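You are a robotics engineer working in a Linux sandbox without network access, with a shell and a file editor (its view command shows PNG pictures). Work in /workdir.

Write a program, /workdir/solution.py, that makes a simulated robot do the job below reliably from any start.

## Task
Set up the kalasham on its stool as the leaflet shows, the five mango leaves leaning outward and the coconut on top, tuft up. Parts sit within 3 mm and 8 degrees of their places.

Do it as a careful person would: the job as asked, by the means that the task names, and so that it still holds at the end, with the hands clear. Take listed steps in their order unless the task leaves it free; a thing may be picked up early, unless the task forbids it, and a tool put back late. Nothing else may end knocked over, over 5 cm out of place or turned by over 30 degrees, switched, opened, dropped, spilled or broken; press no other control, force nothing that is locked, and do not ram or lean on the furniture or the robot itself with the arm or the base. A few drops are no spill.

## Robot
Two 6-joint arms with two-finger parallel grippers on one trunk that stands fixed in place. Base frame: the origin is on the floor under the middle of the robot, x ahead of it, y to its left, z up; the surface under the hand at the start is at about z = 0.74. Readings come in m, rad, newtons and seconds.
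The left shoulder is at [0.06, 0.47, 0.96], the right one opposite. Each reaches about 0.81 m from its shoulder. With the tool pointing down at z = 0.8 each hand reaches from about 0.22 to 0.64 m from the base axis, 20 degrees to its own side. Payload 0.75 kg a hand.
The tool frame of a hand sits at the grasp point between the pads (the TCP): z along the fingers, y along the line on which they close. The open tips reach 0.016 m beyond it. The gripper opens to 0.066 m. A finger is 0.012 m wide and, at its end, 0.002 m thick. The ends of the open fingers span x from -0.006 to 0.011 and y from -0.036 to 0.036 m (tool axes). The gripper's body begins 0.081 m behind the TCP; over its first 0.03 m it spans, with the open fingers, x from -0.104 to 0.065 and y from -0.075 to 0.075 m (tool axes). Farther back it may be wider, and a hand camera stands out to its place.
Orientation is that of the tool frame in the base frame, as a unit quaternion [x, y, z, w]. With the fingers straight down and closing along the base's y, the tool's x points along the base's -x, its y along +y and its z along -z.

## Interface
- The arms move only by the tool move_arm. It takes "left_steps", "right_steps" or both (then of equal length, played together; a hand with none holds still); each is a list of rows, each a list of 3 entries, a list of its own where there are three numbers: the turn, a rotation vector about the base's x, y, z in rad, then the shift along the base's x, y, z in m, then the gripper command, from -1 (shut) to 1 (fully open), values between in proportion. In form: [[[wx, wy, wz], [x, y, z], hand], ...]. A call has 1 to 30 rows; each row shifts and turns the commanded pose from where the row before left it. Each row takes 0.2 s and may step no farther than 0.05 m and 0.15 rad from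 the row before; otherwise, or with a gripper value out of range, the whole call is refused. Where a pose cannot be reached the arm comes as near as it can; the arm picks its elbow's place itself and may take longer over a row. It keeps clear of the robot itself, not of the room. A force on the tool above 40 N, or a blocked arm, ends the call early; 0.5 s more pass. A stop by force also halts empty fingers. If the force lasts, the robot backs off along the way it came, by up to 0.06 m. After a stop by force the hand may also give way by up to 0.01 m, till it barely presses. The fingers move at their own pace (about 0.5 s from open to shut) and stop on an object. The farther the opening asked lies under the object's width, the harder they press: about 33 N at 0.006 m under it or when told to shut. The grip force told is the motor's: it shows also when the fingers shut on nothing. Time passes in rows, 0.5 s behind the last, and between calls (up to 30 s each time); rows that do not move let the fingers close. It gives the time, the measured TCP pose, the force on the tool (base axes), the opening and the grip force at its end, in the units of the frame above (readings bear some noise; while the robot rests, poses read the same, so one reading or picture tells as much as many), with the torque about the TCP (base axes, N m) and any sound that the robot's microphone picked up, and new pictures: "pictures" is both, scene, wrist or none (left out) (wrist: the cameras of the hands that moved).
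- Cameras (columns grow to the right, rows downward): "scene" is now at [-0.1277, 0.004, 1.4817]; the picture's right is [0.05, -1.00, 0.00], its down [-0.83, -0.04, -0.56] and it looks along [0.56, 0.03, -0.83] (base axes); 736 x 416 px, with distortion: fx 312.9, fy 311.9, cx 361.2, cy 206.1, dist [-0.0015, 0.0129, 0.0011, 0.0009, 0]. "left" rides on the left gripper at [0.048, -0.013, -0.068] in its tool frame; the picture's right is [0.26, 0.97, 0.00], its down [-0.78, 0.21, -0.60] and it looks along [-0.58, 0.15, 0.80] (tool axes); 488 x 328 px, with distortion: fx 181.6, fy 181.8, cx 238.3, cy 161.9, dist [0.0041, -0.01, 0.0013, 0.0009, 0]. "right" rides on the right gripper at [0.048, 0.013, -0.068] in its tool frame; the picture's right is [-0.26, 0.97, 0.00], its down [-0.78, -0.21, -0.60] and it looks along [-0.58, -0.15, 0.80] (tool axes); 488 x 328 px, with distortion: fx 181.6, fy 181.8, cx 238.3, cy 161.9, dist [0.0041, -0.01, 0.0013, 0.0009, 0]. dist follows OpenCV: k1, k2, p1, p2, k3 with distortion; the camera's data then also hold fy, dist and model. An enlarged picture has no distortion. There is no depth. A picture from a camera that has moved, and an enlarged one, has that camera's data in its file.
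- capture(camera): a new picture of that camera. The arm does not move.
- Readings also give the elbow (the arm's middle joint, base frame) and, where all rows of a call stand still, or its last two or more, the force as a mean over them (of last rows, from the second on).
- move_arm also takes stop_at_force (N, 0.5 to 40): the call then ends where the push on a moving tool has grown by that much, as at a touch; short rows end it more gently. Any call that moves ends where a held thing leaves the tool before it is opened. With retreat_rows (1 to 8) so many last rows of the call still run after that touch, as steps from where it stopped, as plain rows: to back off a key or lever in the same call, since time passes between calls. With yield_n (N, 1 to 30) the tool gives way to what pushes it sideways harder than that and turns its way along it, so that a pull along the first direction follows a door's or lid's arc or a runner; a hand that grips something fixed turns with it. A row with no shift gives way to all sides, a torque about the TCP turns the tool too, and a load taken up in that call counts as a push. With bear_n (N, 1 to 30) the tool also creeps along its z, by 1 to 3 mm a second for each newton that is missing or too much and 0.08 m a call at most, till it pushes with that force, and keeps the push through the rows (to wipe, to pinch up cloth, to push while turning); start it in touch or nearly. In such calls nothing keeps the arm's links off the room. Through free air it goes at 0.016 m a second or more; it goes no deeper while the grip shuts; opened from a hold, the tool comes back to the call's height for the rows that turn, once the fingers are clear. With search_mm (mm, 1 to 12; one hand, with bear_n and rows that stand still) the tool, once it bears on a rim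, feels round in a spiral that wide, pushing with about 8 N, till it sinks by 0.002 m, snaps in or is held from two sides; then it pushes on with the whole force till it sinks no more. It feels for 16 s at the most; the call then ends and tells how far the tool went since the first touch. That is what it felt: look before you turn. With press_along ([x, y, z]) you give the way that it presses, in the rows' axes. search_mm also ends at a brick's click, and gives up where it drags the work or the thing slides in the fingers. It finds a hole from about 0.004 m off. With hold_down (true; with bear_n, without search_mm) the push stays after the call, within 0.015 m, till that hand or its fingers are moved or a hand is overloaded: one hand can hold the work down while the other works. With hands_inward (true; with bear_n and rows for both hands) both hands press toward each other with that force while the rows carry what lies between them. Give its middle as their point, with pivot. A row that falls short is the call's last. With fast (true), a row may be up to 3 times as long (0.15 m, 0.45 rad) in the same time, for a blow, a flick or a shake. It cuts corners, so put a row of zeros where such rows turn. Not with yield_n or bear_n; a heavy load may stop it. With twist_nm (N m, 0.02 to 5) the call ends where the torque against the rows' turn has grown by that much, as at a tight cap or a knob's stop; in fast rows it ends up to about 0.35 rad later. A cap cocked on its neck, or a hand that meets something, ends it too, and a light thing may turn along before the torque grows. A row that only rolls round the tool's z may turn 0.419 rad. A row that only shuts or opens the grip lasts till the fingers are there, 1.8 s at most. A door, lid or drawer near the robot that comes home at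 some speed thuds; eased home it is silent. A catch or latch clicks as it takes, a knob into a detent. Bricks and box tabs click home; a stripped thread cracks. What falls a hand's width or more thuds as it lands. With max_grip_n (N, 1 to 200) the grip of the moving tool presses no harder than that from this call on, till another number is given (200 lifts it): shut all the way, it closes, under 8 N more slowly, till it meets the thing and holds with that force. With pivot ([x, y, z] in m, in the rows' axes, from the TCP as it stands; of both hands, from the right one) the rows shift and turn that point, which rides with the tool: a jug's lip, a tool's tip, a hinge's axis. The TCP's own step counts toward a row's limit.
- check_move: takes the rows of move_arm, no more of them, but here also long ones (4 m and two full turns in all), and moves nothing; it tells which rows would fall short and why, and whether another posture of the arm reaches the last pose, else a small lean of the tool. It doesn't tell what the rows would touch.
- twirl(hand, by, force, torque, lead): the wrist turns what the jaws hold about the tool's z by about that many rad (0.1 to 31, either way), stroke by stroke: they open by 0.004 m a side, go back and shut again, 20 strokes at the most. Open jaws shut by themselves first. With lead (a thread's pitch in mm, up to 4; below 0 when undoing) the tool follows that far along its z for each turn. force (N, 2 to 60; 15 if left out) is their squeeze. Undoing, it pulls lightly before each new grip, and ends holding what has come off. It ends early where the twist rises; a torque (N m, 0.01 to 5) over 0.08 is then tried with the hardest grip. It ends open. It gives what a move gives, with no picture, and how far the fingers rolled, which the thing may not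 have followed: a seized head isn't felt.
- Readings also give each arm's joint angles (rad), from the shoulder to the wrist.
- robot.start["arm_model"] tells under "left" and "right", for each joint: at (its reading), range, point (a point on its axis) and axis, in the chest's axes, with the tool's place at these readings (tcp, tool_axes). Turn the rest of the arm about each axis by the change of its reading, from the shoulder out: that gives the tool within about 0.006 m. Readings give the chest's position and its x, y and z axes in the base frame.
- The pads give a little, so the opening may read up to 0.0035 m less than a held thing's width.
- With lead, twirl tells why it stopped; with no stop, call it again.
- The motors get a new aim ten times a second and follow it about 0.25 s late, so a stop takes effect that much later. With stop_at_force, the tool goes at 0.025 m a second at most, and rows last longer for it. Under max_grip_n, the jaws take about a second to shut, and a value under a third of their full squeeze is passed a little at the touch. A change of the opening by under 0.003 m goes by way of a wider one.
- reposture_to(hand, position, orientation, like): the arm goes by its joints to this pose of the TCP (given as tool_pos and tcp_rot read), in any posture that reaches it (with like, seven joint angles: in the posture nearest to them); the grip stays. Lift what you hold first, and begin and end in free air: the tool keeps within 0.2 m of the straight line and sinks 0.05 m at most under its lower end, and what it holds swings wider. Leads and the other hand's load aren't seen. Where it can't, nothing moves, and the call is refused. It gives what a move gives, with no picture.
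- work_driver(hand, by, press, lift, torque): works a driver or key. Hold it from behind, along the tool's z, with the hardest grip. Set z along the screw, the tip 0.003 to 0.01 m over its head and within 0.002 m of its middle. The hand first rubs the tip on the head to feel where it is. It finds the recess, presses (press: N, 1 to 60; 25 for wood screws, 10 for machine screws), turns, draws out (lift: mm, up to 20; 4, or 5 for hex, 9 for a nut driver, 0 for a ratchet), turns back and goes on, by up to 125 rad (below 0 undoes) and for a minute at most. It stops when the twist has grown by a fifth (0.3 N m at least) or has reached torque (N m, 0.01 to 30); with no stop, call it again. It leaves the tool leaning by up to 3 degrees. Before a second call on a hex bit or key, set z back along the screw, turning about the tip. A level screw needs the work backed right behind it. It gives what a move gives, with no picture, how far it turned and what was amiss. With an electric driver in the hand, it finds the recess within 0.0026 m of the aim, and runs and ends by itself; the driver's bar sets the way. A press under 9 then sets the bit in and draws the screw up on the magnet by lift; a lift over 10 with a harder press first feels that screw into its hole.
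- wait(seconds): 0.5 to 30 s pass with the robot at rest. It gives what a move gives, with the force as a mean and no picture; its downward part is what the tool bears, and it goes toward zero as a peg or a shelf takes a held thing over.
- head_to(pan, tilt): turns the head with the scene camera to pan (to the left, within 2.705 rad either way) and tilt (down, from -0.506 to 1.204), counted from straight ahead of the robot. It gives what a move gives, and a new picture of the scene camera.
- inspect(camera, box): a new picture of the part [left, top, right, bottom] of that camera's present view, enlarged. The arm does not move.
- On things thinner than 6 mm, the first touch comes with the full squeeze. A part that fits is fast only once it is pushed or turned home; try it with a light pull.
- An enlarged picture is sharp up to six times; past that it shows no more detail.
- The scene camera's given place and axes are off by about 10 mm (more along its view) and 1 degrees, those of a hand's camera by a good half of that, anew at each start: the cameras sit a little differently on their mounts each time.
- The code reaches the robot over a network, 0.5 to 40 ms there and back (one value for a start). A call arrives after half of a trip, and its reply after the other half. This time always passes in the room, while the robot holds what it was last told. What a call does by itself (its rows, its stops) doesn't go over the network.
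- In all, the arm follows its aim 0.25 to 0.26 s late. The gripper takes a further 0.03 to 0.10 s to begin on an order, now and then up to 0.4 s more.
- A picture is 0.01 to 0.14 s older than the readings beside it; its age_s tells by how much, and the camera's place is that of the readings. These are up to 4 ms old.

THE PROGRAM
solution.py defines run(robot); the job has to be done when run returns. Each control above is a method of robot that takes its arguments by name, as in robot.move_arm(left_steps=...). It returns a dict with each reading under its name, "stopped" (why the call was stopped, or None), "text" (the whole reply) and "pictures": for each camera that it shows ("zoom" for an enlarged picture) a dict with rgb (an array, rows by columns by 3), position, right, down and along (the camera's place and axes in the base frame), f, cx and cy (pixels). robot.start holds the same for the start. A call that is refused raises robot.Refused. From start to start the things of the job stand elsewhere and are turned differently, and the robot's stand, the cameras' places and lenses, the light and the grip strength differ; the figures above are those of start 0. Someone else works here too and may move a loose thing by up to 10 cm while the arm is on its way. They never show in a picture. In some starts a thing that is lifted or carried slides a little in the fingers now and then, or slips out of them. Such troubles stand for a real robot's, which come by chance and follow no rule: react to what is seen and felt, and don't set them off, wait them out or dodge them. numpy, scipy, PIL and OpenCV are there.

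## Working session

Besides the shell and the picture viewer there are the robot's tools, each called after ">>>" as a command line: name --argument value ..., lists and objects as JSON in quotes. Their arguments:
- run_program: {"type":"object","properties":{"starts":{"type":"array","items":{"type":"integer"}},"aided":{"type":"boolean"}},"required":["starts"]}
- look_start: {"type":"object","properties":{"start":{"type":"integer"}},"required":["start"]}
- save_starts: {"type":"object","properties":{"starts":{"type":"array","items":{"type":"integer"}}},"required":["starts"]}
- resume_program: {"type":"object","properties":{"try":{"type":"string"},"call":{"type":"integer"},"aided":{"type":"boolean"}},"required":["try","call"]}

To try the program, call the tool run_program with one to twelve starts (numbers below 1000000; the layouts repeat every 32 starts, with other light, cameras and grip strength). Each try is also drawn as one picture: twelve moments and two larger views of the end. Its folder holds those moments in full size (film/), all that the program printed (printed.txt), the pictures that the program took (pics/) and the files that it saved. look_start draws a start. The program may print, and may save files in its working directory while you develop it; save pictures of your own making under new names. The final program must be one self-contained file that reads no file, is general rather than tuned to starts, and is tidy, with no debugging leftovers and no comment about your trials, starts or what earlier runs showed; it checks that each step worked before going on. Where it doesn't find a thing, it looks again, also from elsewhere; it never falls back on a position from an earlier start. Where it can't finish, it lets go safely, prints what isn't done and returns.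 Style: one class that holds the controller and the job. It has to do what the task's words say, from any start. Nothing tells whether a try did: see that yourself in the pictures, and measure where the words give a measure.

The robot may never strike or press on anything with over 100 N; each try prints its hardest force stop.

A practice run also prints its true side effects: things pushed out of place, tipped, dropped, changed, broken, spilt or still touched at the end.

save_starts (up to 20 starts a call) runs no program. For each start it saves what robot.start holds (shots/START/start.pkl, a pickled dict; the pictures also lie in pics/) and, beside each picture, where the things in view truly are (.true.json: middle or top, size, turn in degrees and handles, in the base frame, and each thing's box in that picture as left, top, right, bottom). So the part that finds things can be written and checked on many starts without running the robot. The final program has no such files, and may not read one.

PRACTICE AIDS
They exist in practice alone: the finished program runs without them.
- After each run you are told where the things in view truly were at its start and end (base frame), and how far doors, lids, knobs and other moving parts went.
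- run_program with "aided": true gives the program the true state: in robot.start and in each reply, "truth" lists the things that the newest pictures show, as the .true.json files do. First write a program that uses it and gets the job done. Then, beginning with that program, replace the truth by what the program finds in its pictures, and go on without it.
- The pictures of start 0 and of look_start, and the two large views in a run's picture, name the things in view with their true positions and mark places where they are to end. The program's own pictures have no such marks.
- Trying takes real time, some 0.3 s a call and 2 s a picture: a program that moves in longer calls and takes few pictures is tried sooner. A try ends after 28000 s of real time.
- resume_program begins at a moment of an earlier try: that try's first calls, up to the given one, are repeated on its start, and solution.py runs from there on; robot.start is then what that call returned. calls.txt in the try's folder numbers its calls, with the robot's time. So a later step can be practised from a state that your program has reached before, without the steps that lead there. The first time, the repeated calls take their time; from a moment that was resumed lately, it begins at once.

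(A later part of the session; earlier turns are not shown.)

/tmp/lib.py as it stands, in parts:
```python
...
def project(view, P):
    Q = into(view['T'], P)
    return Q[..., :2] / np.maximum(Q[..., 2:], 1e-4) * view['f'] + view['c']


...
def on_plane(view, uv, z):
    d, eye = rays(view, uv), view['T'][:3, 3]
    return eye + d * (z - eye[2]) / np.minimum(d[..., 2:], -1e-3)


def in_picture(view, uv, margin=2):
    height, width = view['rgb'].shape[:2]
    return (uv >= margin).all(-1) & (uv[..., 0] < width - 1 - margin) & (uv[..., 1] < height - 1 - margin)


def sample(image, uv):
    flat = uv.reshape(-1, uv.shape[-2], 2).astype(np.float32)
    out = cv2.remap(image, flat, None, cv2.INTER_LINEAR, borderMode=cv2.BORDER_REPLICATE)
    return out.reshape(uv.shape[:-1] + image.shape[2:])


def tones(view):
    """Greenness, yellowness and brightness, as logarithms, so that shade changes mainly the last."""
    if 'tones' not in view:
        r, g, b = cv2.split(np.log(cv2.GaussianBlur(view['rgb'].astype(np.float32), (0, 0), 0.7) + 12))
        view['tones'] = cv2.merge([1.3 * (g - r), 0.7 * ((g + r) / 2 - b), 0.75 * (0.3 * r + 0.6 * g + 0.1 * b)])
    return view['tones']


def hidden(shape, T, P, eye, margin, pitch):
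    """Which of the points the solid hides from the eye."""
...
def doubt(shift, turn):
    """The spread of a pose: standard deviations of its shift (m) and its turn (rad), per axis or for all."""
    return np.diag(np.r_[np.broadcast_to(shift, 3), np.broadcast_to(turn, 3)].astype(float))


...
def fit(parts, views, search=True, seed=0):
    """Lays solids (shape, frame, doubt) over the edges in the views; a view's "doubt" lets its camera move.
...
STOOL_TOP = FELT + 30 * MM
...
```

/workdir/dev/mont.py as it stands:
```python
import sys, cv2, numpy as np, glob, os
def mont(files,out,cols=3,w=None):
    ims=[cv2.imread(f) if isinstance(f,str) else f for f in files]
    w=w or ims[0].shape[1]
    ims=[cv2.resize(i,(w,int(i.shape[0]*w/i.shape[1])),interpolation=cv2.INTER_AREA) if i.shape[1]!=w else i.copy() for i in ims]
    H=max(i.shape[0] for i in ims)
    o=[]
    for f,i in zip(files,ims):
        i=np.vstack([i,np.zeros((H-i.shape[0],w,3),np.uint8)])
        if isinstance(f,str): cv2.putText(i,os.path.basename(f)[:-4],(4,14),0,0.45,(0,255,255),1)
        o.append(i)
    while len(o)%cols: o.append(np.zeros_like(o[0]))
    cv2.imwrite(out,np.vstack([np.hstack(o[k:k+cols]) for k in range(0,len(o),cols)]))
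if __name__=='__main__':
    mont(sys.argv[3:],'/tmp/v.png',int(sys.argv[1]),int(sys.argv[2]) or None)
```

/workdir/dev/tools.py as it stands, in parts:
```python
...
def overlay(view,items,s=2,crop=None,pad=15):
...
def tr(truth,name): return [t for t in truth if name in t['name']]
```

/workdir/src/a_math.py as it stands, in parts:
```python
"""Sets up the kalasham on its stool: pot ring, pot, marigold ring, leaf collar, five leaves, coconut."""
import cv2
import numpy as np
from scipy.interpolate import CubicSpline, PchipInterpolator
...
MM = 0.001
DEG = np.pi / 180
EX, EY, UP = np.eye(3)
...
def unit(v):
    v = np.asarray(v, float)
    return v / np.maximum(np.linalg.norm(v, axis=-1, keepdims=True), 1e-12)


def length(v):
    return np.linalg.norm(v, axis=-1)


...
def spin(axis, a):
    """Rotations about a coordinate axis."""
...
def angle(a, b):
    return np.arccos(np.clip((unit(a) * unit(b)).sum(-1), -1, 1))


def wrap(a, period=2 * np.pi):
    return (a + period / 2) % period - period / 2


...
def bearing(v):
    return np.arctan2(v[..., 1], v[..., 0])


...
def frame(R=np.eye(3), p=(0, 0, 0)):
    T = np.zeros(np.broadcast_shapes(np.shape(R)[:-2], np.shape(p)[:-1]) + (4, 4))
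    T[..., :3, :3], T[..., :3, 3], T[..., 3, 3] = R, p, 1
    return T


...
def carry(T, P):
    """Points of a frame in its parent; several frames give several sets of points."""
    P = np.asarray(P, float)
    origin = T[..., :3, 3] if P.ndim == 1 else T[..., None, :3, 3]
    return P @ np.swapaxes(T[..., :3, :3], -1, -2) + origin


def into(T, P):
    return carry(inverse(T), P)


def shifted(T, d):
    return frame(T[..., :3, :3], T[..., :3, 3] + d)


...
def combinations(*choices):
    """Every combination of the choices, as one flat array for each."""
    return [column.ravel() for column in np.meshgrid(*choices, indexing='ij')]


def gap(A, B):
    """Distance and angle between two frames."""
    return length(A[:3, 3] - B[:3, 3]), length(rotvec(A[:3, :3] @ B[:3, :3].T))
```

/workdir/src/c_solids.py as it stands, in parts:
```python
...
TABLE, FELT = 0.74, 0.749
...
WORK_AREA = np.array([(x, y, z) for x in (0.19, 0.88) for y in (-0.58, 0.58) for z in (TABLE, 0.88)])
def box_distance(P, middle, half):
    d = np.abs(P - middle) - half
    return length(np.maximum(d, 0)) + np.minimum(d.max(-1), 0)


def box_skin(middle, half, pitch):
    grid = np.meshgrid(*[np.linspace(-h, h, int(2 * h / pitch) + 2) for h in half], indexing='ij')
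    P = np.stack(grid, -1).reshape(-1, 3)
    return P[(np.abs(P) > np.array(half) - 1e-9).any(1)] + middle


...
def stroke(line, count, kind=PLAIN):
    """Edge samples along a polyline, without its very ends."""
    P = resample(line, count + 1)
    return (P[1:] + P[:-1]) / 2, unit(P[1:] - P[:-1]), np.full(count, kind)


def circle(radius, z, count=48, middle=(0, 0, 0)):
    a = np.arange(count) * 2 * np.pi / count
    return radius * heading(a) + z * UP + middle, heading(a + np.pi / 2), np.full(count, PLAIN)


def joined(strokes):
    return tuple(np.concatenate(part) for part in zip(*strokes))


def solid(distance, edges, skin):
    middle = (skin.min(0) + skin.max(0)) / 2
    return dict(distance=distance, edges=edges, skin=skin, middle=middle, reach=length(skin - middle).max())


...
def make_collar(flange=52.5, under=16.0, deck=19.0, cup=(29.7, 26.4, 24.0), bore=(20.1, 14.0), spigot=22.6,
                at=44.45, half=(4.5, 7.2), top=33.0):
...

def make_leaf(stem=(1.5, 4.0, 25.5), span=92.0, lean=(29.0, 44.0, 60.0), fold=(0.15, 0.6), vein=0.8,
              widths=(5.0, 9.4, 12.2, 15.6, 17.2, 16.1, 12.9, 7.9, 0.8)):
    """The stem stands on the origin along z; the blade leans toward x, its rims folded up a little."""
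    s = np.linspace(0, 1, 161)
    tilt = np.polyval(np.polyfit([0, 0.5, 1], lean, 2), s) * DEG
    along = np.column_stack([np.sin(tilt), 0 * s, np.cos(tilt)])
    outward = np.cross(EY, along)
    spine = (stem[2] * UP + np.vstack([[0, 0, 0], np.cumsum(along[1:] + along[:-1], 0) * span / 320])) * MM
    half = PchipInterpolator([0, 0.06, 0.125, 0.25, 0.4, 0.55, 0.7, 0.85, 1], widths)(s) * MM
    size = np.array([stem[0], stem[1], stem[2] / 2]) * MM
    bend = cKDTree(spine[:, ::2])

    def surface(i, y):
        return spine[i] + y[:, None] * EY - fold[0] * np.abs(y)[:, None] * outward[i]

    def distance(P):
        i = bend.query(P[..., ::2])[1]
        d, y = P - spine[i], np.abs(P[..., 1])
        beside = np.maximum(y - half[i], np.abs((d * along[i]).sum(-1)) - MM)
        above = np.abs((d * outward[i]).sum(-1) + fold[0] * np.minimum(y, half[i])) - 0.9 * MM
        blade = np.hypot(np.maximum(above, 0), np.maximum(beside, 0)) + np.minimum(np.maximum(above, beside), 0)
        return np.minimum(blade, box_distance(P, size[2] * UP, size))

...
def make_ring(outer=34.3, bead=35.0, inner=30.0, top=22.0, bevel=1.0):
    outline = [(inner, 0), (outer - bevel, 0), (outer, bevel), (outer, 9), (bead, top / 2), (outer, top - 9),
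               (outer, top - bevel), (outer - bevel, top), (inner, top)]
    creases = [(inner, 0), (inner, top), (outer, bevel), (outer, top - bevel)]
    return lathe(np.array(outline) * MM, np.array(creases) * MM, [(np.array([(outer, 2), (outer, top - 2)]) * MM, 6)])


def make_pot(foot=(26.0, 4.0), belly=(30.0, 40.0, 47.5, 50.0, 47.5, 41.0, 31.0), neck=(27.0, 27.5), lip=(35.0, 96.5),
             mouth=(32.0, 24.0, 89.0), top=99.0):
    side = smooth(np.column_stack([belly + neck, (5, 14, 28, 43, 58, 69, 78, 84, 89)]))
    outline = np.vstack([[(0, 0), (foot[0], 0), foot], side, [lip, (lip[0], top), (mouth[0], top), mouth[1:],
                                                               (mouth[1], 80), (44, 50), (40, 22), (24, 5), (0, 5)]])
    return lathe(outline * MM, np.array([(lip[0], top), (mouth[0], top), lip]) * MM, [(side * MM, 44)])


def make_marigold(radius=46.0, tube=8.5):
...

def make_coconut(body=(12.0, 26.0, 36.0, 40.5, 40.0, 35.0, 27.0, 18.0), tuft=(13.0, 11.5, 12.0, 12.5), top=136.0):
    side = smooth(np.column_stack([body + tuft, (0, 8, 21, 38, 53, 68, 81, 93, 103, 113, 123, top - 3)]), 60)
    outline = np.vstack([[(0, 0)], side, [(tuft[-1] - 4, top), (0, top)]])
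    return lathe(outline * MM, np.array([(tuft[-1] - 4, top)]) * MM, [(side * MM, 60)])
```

View /tmp/v.png

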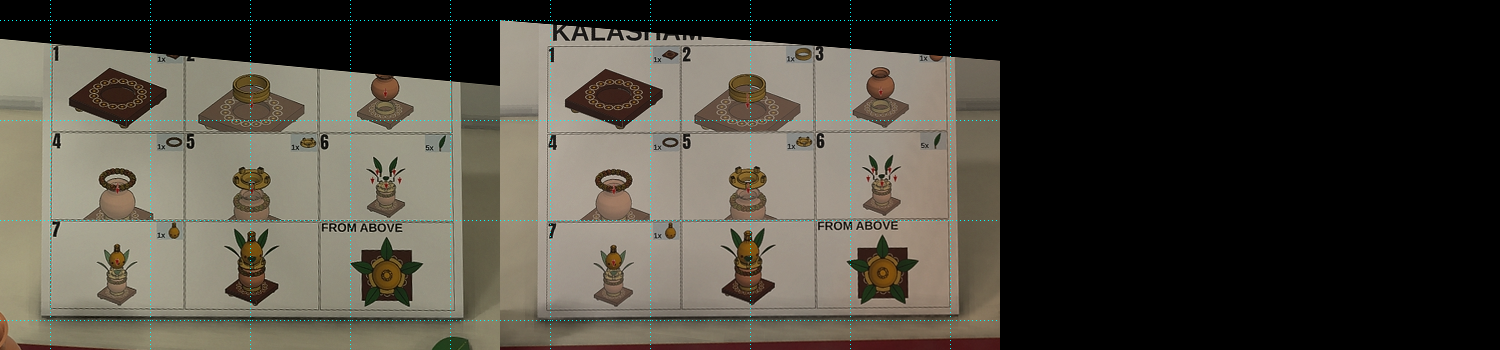

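```bash
cd /workdir && python3 - <<'E'
s=open('/workdir/src/c_solids.py').read()
s=s.replace("""def make_leaf(stem=(1.5, 4.0, 25.5), span=92.0, lean=(29.0, 44.0, 60.0), fold=(0.15, 0.6), vein=0.8,
              widths=(5.0, 9.4, 12.2, 15.6, 17.2, 16.1, 12.9, 7.9, 0.8)):""","""def make_leaf(stem=(1.45, 4.1, 24.8), span=92.8, lean=(29.5, 44.7, 57.6), fold=(0.11, 0.45), vein=0.8,
              widths=(5.5, 9.45, 12.2, 15.75, 17.3, 16.1, 12.9, 7.9, 1.0)):""")
s=s.replace("""    bend = cKDTree(spine[:, ::2])
""","""    grid = np.stack(np.meshgrid(*[np.arange(-40, 130) * MM] * 2, indexing='ij'), -1)
    nearest = cKDTree(spine[:, ::2]).query(grid)[1]
""").replace("""        i = bend.query(P[..., ::2])[1]
""","""        cell = np.clip(P[..., ::2] / MM + 40.5, 0, 169).astype(int)
        i = nearest[cell[..., 0], cell[..., 1]]
""").replace("np.abs((d * along[i]).sum(-1)) - MM)","np.abs((d * along[i]).sum(-1)) - 1.2 * MM)")
s=s.replace("body=(12.0, 26.0, 36.0, 40.5, 40.0, 35.0, 27.0, 18.0), tuft=(13.0, 11.5, 12.0, 12.5)","body=(12.4, 24.4, 35.1, 40.9, 40.8, 35.3, 27.6, 17.6), tuft=(14.6, 14.0, 14.2, 13.4)")
s=s.replace("belly=(30.0, 40.0, 47.5, 50.0, 47.5, 41.0, 31.0), neck=(27.0, 27.5), lip=(35.0, 96.5),\n             mouth=(32.0,","belly=(29.7, 39.4, 47.7, 50.0, 46.5, 39.9, 31.5), neck=(27.0, 27.5), lip=(34.7, 97.0),\n             mouth=(31.4,")
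s=s.rstrip()+'''


def make_block(half, middle=(0, 0, 0), pitch=6 * MM):
    half, middle = np.array(half) * MM, np.array(middle) * MM
    lines = []
    for axis in range(3):
        for signs in ([1, 1], [1, -1], [-1, 1], [-1, -1]):
            ends = [middle + half * np.insert(signs, axis, end) for end in (-1, 1)]
            lines.append(stroke(ends, int(min(2 * half[axis] / pitch, 60)) + 1))
    lines = joined(lines)
    return solid(lambda P: box_distance(P, middle, half), lambda eye: lines, box_skin(middle, half, pitch))


def make_stool(side=144.0, slab=20.0, recess=35.5, depth=4.0):
    """The origin is in the middle of its top."""
    top = make_block((side / 2, side / 2, slab / 2), (0, 0, -slab / 2))
    whole = make_block((side / 2, side / 2, 15), (0, 0, -15))
    lines = joined([top['edges'](None), circle(recess * MM, 0), circle(recess * MM, -depth * MM)])

    def distance(P):
        hollow = np.minimum(recess * MM - length(P[..., :2]), P[..., 2] + depth * MM)
        return np.maximum(whole['distance'](P), hollow)

    return solid(distance, lambda eye: lines, whole['skin'])


# The gripper's parts in the tool's frame, in mm. A finger's y counts from its pad.
FINGER = np.array([(x, y, z) for xs, ys, z in (((-3, 9), (0, 2), 16), ((-33, 33), (2, 27), -60), ((-30, 30), (2, 27), -81))
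                   for x in xs for y in ys]) * MM
FINGER_FACES = np.unique(ConvexHull(FINGER).equations.round(6), axis=0)
HOUSING = np.array([((0, 0, -96), (30, 75, 15)), ((54, 0, -78), (15, 28, 18)), ((-67, 0, -127), (37, 25, 24)),
                    ((0, 0, -165), (36, 32, 56))]) * MM


def finger_distance(P, opening):
    P = np.stack([P[..., 0], np.abs(P[..., 1]) - opening / 2, P[..., 2]], -1)
    return (P @ FINGER_FACES[:, :3].T + FINGER_FACES[:, 3]).max(-1)


@cache
def finger_skin():
    """Points on a finger, close together at its tip."""
    rows = []
    for z in 16 * MM - 97 * MM * np.linspace(0, 1, 17) ** 1.7:
        corners = np.column_stack([np.interp(-z, -FINGER[::4, 2], FINGER[k::4, axis]) for k in (0, 1, 3, 2, 0)
                                   for axis in range(3)]).reshape(5, 3)
        rows += [np.linspace(a, b, int(length(b - a) / (5 * MM - z / 10)) + 1, endpoint=False)
                 for a, b in zip(corners, corners[1:])]
    return np.vstack(rows)


def make_fingers(opening):
    skin = finger_skin() + EY * opening / 2
    return dict(solid(lambda P: finger_distance(P, opening), None, np.vstack([skin, skin * [1, -1, 1]])), halo=2 * MM)


@cache
def make_housing():
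    return dict(solid(lambda P: np.min([box_distance(P, *box) for box in HOUSING], 0), None,
                      np.vstack([box_skin(*box, 15 * MM) for box in HOUSING])), halo=5 * MM)


def make_limb(a, b, radius=36 * MM):
    def distance(P):
        share = np.clip((P - a) @ (b - a) / length(b - a) ** 2, 0, 1)
        return length(P - a - share[..., None] * (b - a)) - radius

    corners = box_skin(0, np.full(3, radius), 1)
    return dict(solid(distance, None, np.vstack([a + corners, b + corners])), halo=5 * MM)


def make_shapes():
    return dict(
        ring=make_ring(), pot=make_pot(), marigold=make_marigold(), collar=make_collar(), leaf=make_leaf(),
        coconut=make_coconut(), stool=make_stool(),
        table=make_block((700, 900, 50), (700, 0, TABLE / MM - 50), 0.5),
        board=make_block((160, 390, 4.5), (0, 0, -4.5), 12 * MM), rack=make_block((15, 122, 8.5), (20, -260, 8.5)),
        stand=make_ring(34.0, 34.0, 26.0, 18.0), leaflet=make_block((3, 210, 149), (3, 0, 149), 12 * MM))


def room(P, things, cap=30 * MM):
    """Distance from each point to the nearest of the things (solid, frame); farther than cap counts as cap."""
    flat = P.reshape(-1, 3)
    out = np.full(len(flat), cap)
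    for shape, T in things:
        corners = carry(T, shape['corners'])
        low, high = corners.min(0) - cap, corners.max(0) + cap
        near = np.flatnonzero(flat[:, 2] < high[2])
        near = near[((flat[near] > low) & (flat[near] < high)).all(1)]
        if len(near):
            out[near] = np.minimum(out[near], shape['distance'](into(T, flat[near])))
    return out.reshape(P.shape[:-1])


def lowered(shape, T, way, things, start=25 * MM):
    """The frame moved along a downward way, from a little above, until the solid rests on one of the things."""
    P = carry(T, shape['skin'])
    way = way / max(-way[2], 0.3)
    steps = np.arange(-start, 2 * start, 2 * MM)
    gaps = room(P[::3] + steps[:, None, None] * way, things).min(1)
    free = np.flatnonzero((gaps[:-1] > 0) & (gaps[1:] <= 0))
    if not len(free):
        return T
    i = free[np.abs(steps[free]).argmin()]
    return shifted(T, (steps[i] + 2 * MM * gaps[i] / (gaps[i] - gaps[i + 1])) * way)


'''
s=s.replace('''    return dict(distance=distance, edges=edges, skin=skin, middle=middle, reach=length(skin - middle).max())''','''    return dict(distance=distance, edges=edges, skin=skin, middle=middle, reach=length(skin - middle).max(),
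                corners=box_skin(middle, skin.max(0) - middle, 9.0))''')
open('/workdir/src/c_solids.py','w').write(s)
s=open('/workdir/src/a_math.py').read()
s=s.replace("import cv2\n","from functools import cache\n\nimport cv2\n",1)
open('/workdir/src/a_math.py','w').write(s)
E
cat > src/f_find.py <<'E'
# ---------------------------------------------------------------- finding things

# Hue (degrees: middle and half range) and least saturation, where the table counts as white.
COLOURS = dict(felt=(-11, 11, 0.35), leaf=(135, 60, 0.2), pot=(15, 11, 0.28), collar=(40, 13, 0.42),
               ring=(32, 22, 0.42), marigold=(38, 19, 0.6), coconut=(36, 15, 0.3))
# How things may lie: tilt about their y, then roll about the level line ahead (degrees), and turns to try.
RESTS = dict(ring=[(0, 0, 1), (90, 0, 8)], pot=[(0, 0, 1), (53, 0, 12), (100, 0, 12)], marigold=[(0, 0, 1)],
             collar=[(0, 0, 1), (22, 0, 6), (180, 0, 1)], coconut=[(0, 0, 1), (108, 0, 24)],
             leaf=[(54.6, roll, 30) for roll in (0, 24, -24, 46, -46, 75, -75, 180)] + [(0, 0, 12)])
CHORD = 54.6 * DEG


def table_white(view, board):
    """The colour of the bare table in a view, or None if little of it shows."""
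    height, width = view['rgb'].shape[:2]
    uv = np.column_stack(combinations(np.arange(0, width, 6), np.arange(0, height, 6)))
    x, y, _ = into(board, on_plane(view, uv, TABLE)).T
    rgb = view['rgb'][uv[:, 1], uv[:, 0]].astype(float)
    bare = (np.maximum(np.abs(x) - 0.17, np.abs(y) - 0.4) > 0) & (np.abs(x) < 0.23) & (np.abs(y) < 0.5)
    bare &= (rgb.min(1) > 0.5 * rgb.max(1)) & (rgb.min(1) > 45) & (rgb.max(1) < 250)
    return np.median(rgb[bare] / rgb[bare, 1:2], 0) if bare.sum() > 40 else None


def likeness(view, kind):
    """How well each pixel's colour suits a kind of thing, from 0 to 1."""
    if 'hsv' not in view:
        rgb = cv2.GaussianBlur(view['rgb'], (0, 0), 0.8) / np.float32(view['white'])
        view['hsv'] = cv2.split(cv2.cvtColor(rgb, cv2.COLOR_RGB2HSV))
    (hue, saturation, value), (middle, half, least) = view['hsv'], COLOURS[kind]
    return (np.clip((half - np.abs(wrap(hue - middle, 360))) / (0.4 * half) + 0.5, 0, 1)
            * np.clip((saturation - least) / 0.12 + 0.5, 0, 1) * np.clip(value / 14 - 0.6, 0, 1)).astype(np.float32)


def silhouette(uv, shape, pitch):
    """A mask of the given shape that covers skin points, which lie so many pixels apart."""
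    reach = max(int(round(0.75 * pitch)), 1)
    mask = np.zeros(np.add(shape, 4 * reach), np.uint8)
    at = np.rint(uv).astype(int) + 2 * reach
    at = at[((at >= 0) & (at < mask.shape[::-1])).all(1)]
    mask[at[:, 1], at[:, 0]] = 1
    mask = cv2.morphologyEx(mask, cv2.MORPH_CLOSE, np.ones((2 * reach + 1,) * 2, np.uint8))
    return mask[2 * reach:-2 * reach, 2 * reach:-2 * reach]


def cover(view, things):
    """The pixels that the things take up."""
    mask = np.zeros(view['rgb'].shape[:2], np.uint8)
    for shape, T in things:
        P = carry(T, shape['skin'])
        depth = into(view['T'], P)[:, 2]
        P = P[depth > 0.02]
        if len(P) and (shape['edges'] is None or shape['reach'] > 0.1):
            cv2.fillConvexPoly(mask, cv2.convexHull(np.clip(project(view, P), -9999, 9999).astype(np.int32)), 1)
        elif len(P):
            mask |= silhouette(project(view, P), mask.shape, min(5 * MM * view['f'] / depth[depth > 0.02].min(), 30))
    return mask


def guess_board(view):
    """The board's frame, in the middle of its top, from its red felt; or None."""
    x, y = np.meshgrid(np.arange(0.1, 0.9, 2 * MM), np.arange(-0.65, 0.65, 2 * MM))
    felt = sample(likeness(view, 'felt'), project(view, np.stack([x, y, FELT + 0 * x], -1))) > 0.5
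    felt = cv2.morphologyEx(felt.astype(np.uint8), cv2.MORPH_OPEN, np.ones((5, 5), np.uint8)).astype(np.float32)
    best = (0.0, None)
    for yaw in np.arange(-30, 30.1, 1.5) * DEG:
        u, v = np.meshgrid(*[np.arange(-half, half + 1) * 2 * MM for half in (175, 215)])
        local = np.stack([u, v, 0 * u], -1) @ spin(2, yaw)
        inside = (np.abs(local[..., :2]) < [0.16, 0.39]).all(-1)
        score = cv2.filter2D(felt, -1, (inside / inside.sum()).astype(np.float32), borderType=cv2.BORDER_CONSTANT)
        i = np.unravel_index(score.argmax(), score.shape)
        if score[i] > best[0]:
            best = (score[i], frame(spin(2, yaw), (x[i], y[i], FELT)))
    return best[1] if best[0] > 0.4 else None


def guess_leaflet(view, board):
    """The frame of the leaflet's page, in the middle of its lower edge, from the lines between its steps."""
    light = tones(view)[..., 2]
    lines = np.clip(cv2.morphologyEx(light, cv2.MORPH_BLACKHAT, np.ones((5, 5), np.uint8)), 0, 0.12)
    lines = lines * (np.abs(tones(view)[..., 0]) < 0.25) * (light > np.percentile(light, 45))
    lines -= cv2.GaussianBlur(lines, (0, 0), 14)
    grid = np.vstack([np.linspace((0, y, 10), (0, y, 188), 16) for y in (-202, -67.5, 67.5, 202)]
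                     + [np.linspace((0, -202, z), (0, 202, z), 32) for z in (10, 100, 188)]) * MM
    best = np.array([0.22, 0, 0])
    for blur, spans in ((4, (0.08, 0.2, 18 * DEG)), (1.5, (0.008, 0.012, 2 * DEG))):
        x, y, yaw = combinations(*[b + np.linspace(-1, 1, n) * s for b, s, n in zip(best, spans, (33, 41, 25))])
        T = board @ frame(spin(2, yaw) @ spin(1, 27 * DEG), np.column_stack([x, y, 0 * x + TABLE - FELT]))
        score = sample(cv2.GaussianBlur(lines, (0, 0), blur), project(view, carry(T[::2], grid))).mean(1)
        i = 2 * score.argmax()
        best = np.array([x[i], y[i], yaw[i]])
    return T[i]


def rest_turns(kind):
    turns = []
    for tilt, roll, count in RESTS[kind]:
        turns += list(spin(2, np.arange(count) * 2 * np.pi / count) @ spin(0, roll * DEG) @ spin(1, tilt * DEG))
    return turns


def guesses(view, kind, shape, known, ground, near=None):
    """Frames at which a solid would best fill the patches of its colour, with their scores, best first.

    The known things hide what lies behind them and explain their own pixels; it rests on the ground things.
    """
    taken = cover(view, [thing for thing in known if thing[0] is shape or kind != 'leaf' or 'page' in thing[0]])
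    like = likeness(view, kind) * (1 - cv2.dilate(taken, np.ones((3, 3), np.uint8)))
    shown = np.maximum(1 - (taken | cover(view, list(known) + view['blind'])), like).astype(np.float32)
    eye = view['T'][:3, 3]
    _, _, boxes, middles = cv2.connectedComponentsWithStats(
        cv2.dilate(cv2.morphologyEx((like > 0.5).astype(np.uint8), cv2.MORPH_OPEN, np.ones((2, 2), np.uint8)),
                   np.ones((7, 7), np.uint8)))
    found = []
    for box, middle in zip(boxes[1:], middles[1:]):
        spot = on_plane(view, middle, FELT + 0.4 * shape['reach'])
        scale = view['f'] / into(view['T'], spot)[2]
        outside = (np.abs(spot - WORK_AREA.mean(0)) > np.ptp(WORK_AREA, axis=0) / 2 + 0.03).any()
        if outside or box[4] < (0.016 * scale) ** 2 or (near is not None and length(spot - near) > 0.2):
            continue
        k = min(1 / (1.5 * MM * scale), 1.0)
        half = int((shape['reach'] * 1.15 + 10 * MM) * scale * k)
        size = (int(box[2] * k) + 2 * half + 1, int(box[3] * k) + 2 * half + 1)
        place = np.column_stack([k * np.eye(2), half - k * box[:2]])
        patch, open_patch = (cv2.warpAffine(image, place, size) for image in (like, shown))
        for R in rest_turns(kind):
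            P = (shape['skin'] - shape['middle']) @ R.T
            mask = silhouette((project(view, P + spot) - middle) * k + half, (2 * half + 1,) * 2, 4 * MM * scale * k)
            band = cv2.dilate(mask, np.ones((9, 9), np.uint8)) - mask
            hit, spill, area = (cv2.matchTemplate(image, template.astype(np.float32), cv2.TM_CCORR)
                                for image, template in ((patch, mask), (patch, band), (open_patch, mask)))
            score = hit / (0.75 * area + 0.25 * mask.sum() + spill + 30)
            row, column = np.unravel_index(score.argmax(), score.shape)
            at = on_plane(view, box[:2] + np.array([column, row]) / k, FELT - P[:, 2].min())
            found.append((score[row, column], frame(R, at - R @ shape['middle'])))
    return sorted(found, key=lambda item: -item[0])


def fill(view, kind, shape, T, others):
    """The share of a solid's visible skin that has its colour."""
    P = carry(T, shape.get('blade', shape['skin'])[::3])
    P = P[in_picture(view, project(view, P))]
    for other, at in list(others) + view['blind']:
        P = P[~hidden(other, at, P, view['T'][:3, 3], -MM, 2 * MM)]
    return sample(likeness(view, kind), project(view, P)[None]).mean() if len(P) > 5 else 0.0


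def variants(kind, T):
    """Frames that look much alike but from which a fit would not find its way to each other."""
    if kind == 'collar':
        return [T @ frame(spin(2, a * DEG)) for a in (0, 18, 36, 54)]
    return [T]


def find(view, kind, shape, known, ground, near=None, tries=4):
    """The best fit of one more thing of a kind in a view, set down on the ground; or None."""
    picked = []
    for score, T in guesses(view, kind, shape, known, ground, near):
        if score < 0.3 or len(picked) == tries or (picked and score < 0.72 * picked[0][0]):
            break
        apart = [gap(T @ frame(p=shape['middle']), other @ frame(p=shape['middle'])) for _, other in picked]
        if all(far > 15 * MM or turn > 20 * DEG for far, turn in apart):
            picked.append((score, T))
    best = None
    seen = dict(view, blind=view['blind'] + list(known))
    for score, guess in picked:
        for T in variants(kind, guess):
            ray = unit(carry(T, shape['middle']) - view['T'][:3, 3])
            for spread, search in ((doubt(2.5 * MM, 7 * DEG), True), (doubt(1.5 * MM, 3 * DEG), False)):
                T = lowered(shape, T, ray, ground)
                (result,), _ = fit([(shape, T, spread)], [seen], search)
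                T = result['T']
            result.update(T=lowered(shape, T, ray, ground), fill=fill(view, kind, shape, T, known))
            result['worth'] = result['match'] * result['fill'] * np.sqrt(score) * min(result['count'] / 40, 1)
            if best is None or result['worth'] > best['worth']:
                best = result
    return best


E
cat > dev/f3.py <<'E'
from tools import *
out=pickle.load(open('dev/surv.pkl','rb')); S=make_shapes(); S['leaflet']['page']=True
NAME=dict(ring='pot ring',pot='kalasham pot',marigold='marigold',collar='collar',coconut='coconut',leaf='leaf')
ims=[]
for n in [int(a) for a in sys.argv[1:]]:
    v,t=out[n]; t0=time.time(); v['white']=np.array([1.07,1,0.82])
    B=guess_board(v); v['white']=table_white(v,B)
    (r,),_=fit([(S['board'],B,doubt([3*MM,3*MM,0],[0,0,1*DEG]))],[v]); B=r['T']; b=tr(t,'board')[0]
    L=guess_leaflet(v,B); st=tr(t,'stool')[0]
    print(n,'board',((B[:3,3]-b['centre'])*1000).round(1)[:2],round(r['match'],2),'leaflet',carry(L,[0.086,0,0.044]),bearing(L[:3,1])/DEG-180,'%.1fs'%(time.time()-t0))
    ground=[(S['table'],np.eye(4)),(S['board'],B)]
    known=[(S['rack'],B),(S['stand'],B@frame(p=(0.08,0.31,0))),(S['stool'],frame(spin(2,st['yaw']*DEG),np.r_[st['centre'][:2],STOOL_TOP])),(S['leaflet'],L)]
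    for kind in ['pot','coconut','collar','marigold','ring']+['leaf']*5:
        t0=time.time(); r=find(v,kind,S[kind],known,ground+known)
        if r is None: print('  ',kind,'NONE'); continue
        T=r['T']; known.append((S[kind],T)); c=carry(T,S[kind]['middle'])
        x=min(tr(t,NAME[kind]),key=lambda x:length(c-x['centre'])); e=(c-x['centre'])*1000; dt=angle(T[:3,2],UP)/DEG-x['tilt']
        print('  ',kind.ljust(8),'w%.2f m%.2f f%.2f n%d'%(r['worth'],r['match'],r['fill'],r['count']),e.round(0),'tilt %d %+.0f'%(x['tilt'],dt),'%.1fs'%(time.time()-t0),'<<<<' if length(e)>5 or abs(dt)>6 else '')
    im=overlay(v,[(S['board'],B)]+known,1); uv=project(v,np.array([(x,y,z) for x in(.27,.8) for y in(-.52,.52) for z in(.74,.8)])); lo=np.maximum(uv.min(0),0).astype(int); hi=uv.max(0).astype(int)
    ims.append(im[lo[1]:hi[1],lo[0]:hi[0]])
mont(ims[:2],'/tmp/v.png',1,1500)
E
python3 dev/f3.py 32 33
```

```text
32 board [0.1 0.4] 0.41 leaflet [ 0.813 -0.058  0.74 ] -96.87728660434743 3.3s
   pot      w0.58 m0.77 f0.80 n173 [-2.  0.  1.] tilt 0 +1 4.8s 
   coconut  w0.65 m0.88 f0.82 n156 [-1.  2.  0.] tilt 0 +0 4.6s 
   collar   w0.67 m0.77 f0.92 n368 [-1. -1.  1.] tilt 0 +1 6.9s 
   marigold w0.21 m0.37 f0.71 n120 [-6. -1.  5.] tilt 0 +5 0.4s <<<<
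   ring     w0.34 m0.45 f0.92 n116 [-109.  252.   16.] tilt 13 +87 1.7s <<<<
   leaf     w0.51 m0.67 f0.81 n107 [-16.   5.  14.] tilt 2 -0 9.8s <<<<
   leaf     w0.72 m0.95 f0.83 n72 [-0.  2.  2.] tilt 66 +1 8.8s 
   leaf     w0.60 m0.80 f0.87 n96 [-14.  10.  16.] tilt 64 +1 8.2s <<<<
   leaf     w0.73 m0.94 f0.92 n90 [1. 1. 1.] tilt 55 +0 5.9s 
   leaf     w0.26 m0.33 f0.94 n97 [-137.  842.  -23.] tilt 0 +57 4.8s <<<<
33 board [-1.4 -1.2] 0.48 leaflet [0.78  0.051 0.74 ] -88.86216607898693 4.0s
   pot      w0.53 m0.66 f0.89 n127 [-2.  0.  1.] tilt 0 +85 3.9s <<<<
   coconut  w0.35 m0.49 f0.84 n82 [-220. -739.    8.] tilt 109 +2 2.7s <<<<
   collar   w0.35 m0.48 f0.85 n359 [229. 735.  -5.] tilt 0 +12 6.7s <<<<
   marigold w0.22 m0.36 f0.73 n120 [-6. -4.  5.] tilt 0 +5 0.7s <<<<
   ring     w0.41 m0.49 f0.96 n115 [-198.   84.   15.] tilt 0 +96 1.9s <<<<
   leaf     w0.74 m0.97 f0.85 n106 [ 1. -2. -1.] tilt 64 -1 8.6s 
   leaf     w0.54 m0.75 f0.82 n98 [-5.  3.  5.] tilt 66 +2 7.5s <<<<
   leaf     w0.52 m0.77 f0.79 n78 [-4. -8.  2.] tilt 57 -1 6.1s <<<<
   leaf     w0.21 m0.25 f0.98 n75 [-130.  671.   -4.] tilt 64 -4 6.0s <<<<
   leaf     w0.52 m0.68 f0.90 n92 [-7.  5.  7.] tilt 61 +1 7.4s <<<<
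```

```bash
cd /workdir; ls -la . src dev | head -100; wc -l src/*.py
```

```text
.:
total 72
drwxr-xr-x  8 agent agent  4096 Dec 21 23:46 .
drwxr-xr-x 22 root  root   4096 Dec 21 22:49 ..
drwxr-xr-x  2 agent agent  4096 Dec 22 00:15 dev
drwxr-xr-x  2 agent agent  4096 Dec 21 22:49 pics
drwxr-xr-x 23 agent agent  4096 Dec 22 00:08 runs
drwxr-xr-x 34 agent agent  4096 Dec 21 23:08 shots
-rw-r--r--  1 agent agent 33889 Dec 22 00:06 solution.py
drwxr-xr-x  2 agent agent  4096 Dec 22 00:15 src
drwxr-xr-x  3 agent agent  4096 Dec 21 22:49 start0

dev:
total 85024
drwxr-xr-x 2 agent agent     4096 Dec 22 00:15 .
drwxr-xr-x 8 agent agent     4096 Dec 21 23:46 ..
-rw-r--r-- 1 agent agent      888 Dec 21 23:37 a4.py
-rw-r--r-- 1 agent agent     5787 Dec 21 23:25 base.py
-rwxr-xr-x 1 agent agent      280 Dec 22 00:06 build.sh
-rw-r--r-- 1 agent agent   447157 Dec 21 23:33 cal.pkl
-rw-r--r-- 1 agent agent     1728 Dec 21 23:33 cal0.py
-rw-r--r-- 1 agent agent     2701 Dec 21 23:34 cal1.py
-rw-r--r-- 1 agent agent     2002 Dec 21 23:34 cal2.py
-rw-r--r-- 1 agent agent     2692 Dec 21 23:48 cal3.py
-rw-r--r-- 1 agent agent      686 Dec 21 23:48 cal4.py
-rw-r--r-- 1 agent agent      978 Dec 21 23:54 cal5.py
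-rw-r--r-- 1 agent agent     3133 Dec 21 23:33 dots.py
-rw-r--r-- 1 agent agent     1036 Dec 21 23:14 e1.py
-rw-r--r-- 1 agent agent     1748 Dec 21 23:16 e2.py
-rw-r--r-- 1 agent agent     1194 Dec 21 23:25 e3.py
-rw-r--r-- 1 agent agent      469 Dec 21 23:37 e4.py
-rw-r--r-- 1 agent agent     2259 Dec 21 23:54 e5.py
-rw-r--r-- 1 agent agent     1390 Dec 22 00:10 f1.py
-rw-r--r-- 1 agent agent     2558 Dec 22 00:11 f2.py
-rw-r--r-- 1 agent agent     1790 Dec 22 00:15 f3.py
-rw-r--r-- 1 agent agent      690 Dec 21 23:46 g1.py
-rw-r--r-- 1 agent agent     1318 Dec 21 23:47 g2.py
-rw-r--r-- 1 agent agent     1551 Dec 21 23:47 g3.py
-rw-r--r-- 1 agent agent 11899123 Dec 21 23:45 geo.pkl
-rw-r--r-- 1 agent agent     1618 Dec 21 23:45 geo0.py
-rw-r--r-- 1 agent agent      797 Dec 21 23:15 mont.py
-rw-r--r-- 1 agent agent     1084 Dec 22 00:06 rec.py
-rw-r--r-- 1 agent agent      381 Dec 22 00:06 s1.py
-rw-r--r-- 1 agent agent 74586668 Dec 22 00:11 surv.pkl
-rw-r--r-- 1 agent agent     4866 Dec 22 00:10 tools.py

src:
total 72
drwxr-xr-x 2 agent agent  4096 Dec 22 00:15 .
drwxr-xr-x 8 agent agent  4096 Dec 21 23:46 ..
-rw-r--r-- 1 agent agent  2940 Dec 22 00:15 a_math.py
-rw-r--r-- 1 agent agent  2821 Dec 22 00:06 b_arm.py
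-rw-r--r-- 1 agent agent 15174 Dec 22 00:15 c_solids.py
-rw-r--r-- 1 agent agent 10949 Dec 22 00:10 d_vision.py
-rw-r--r-- 1 agent agent  4583 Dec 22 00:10 e_dots.py
-rw-r--r-- 1 agent agent  9962 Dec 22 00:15 f_find.py
-rw-r--r-- 1 agent agent  6056 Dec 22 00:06 m_core.py
  114 src/a_math.py
   55 src/b_arm.py
  311 src/c_solids.py
  220 src/d_vision.py
  102 src/e_dots.py
  178 src/f_find.py
  112 src/m_core.py
 1092 total
```

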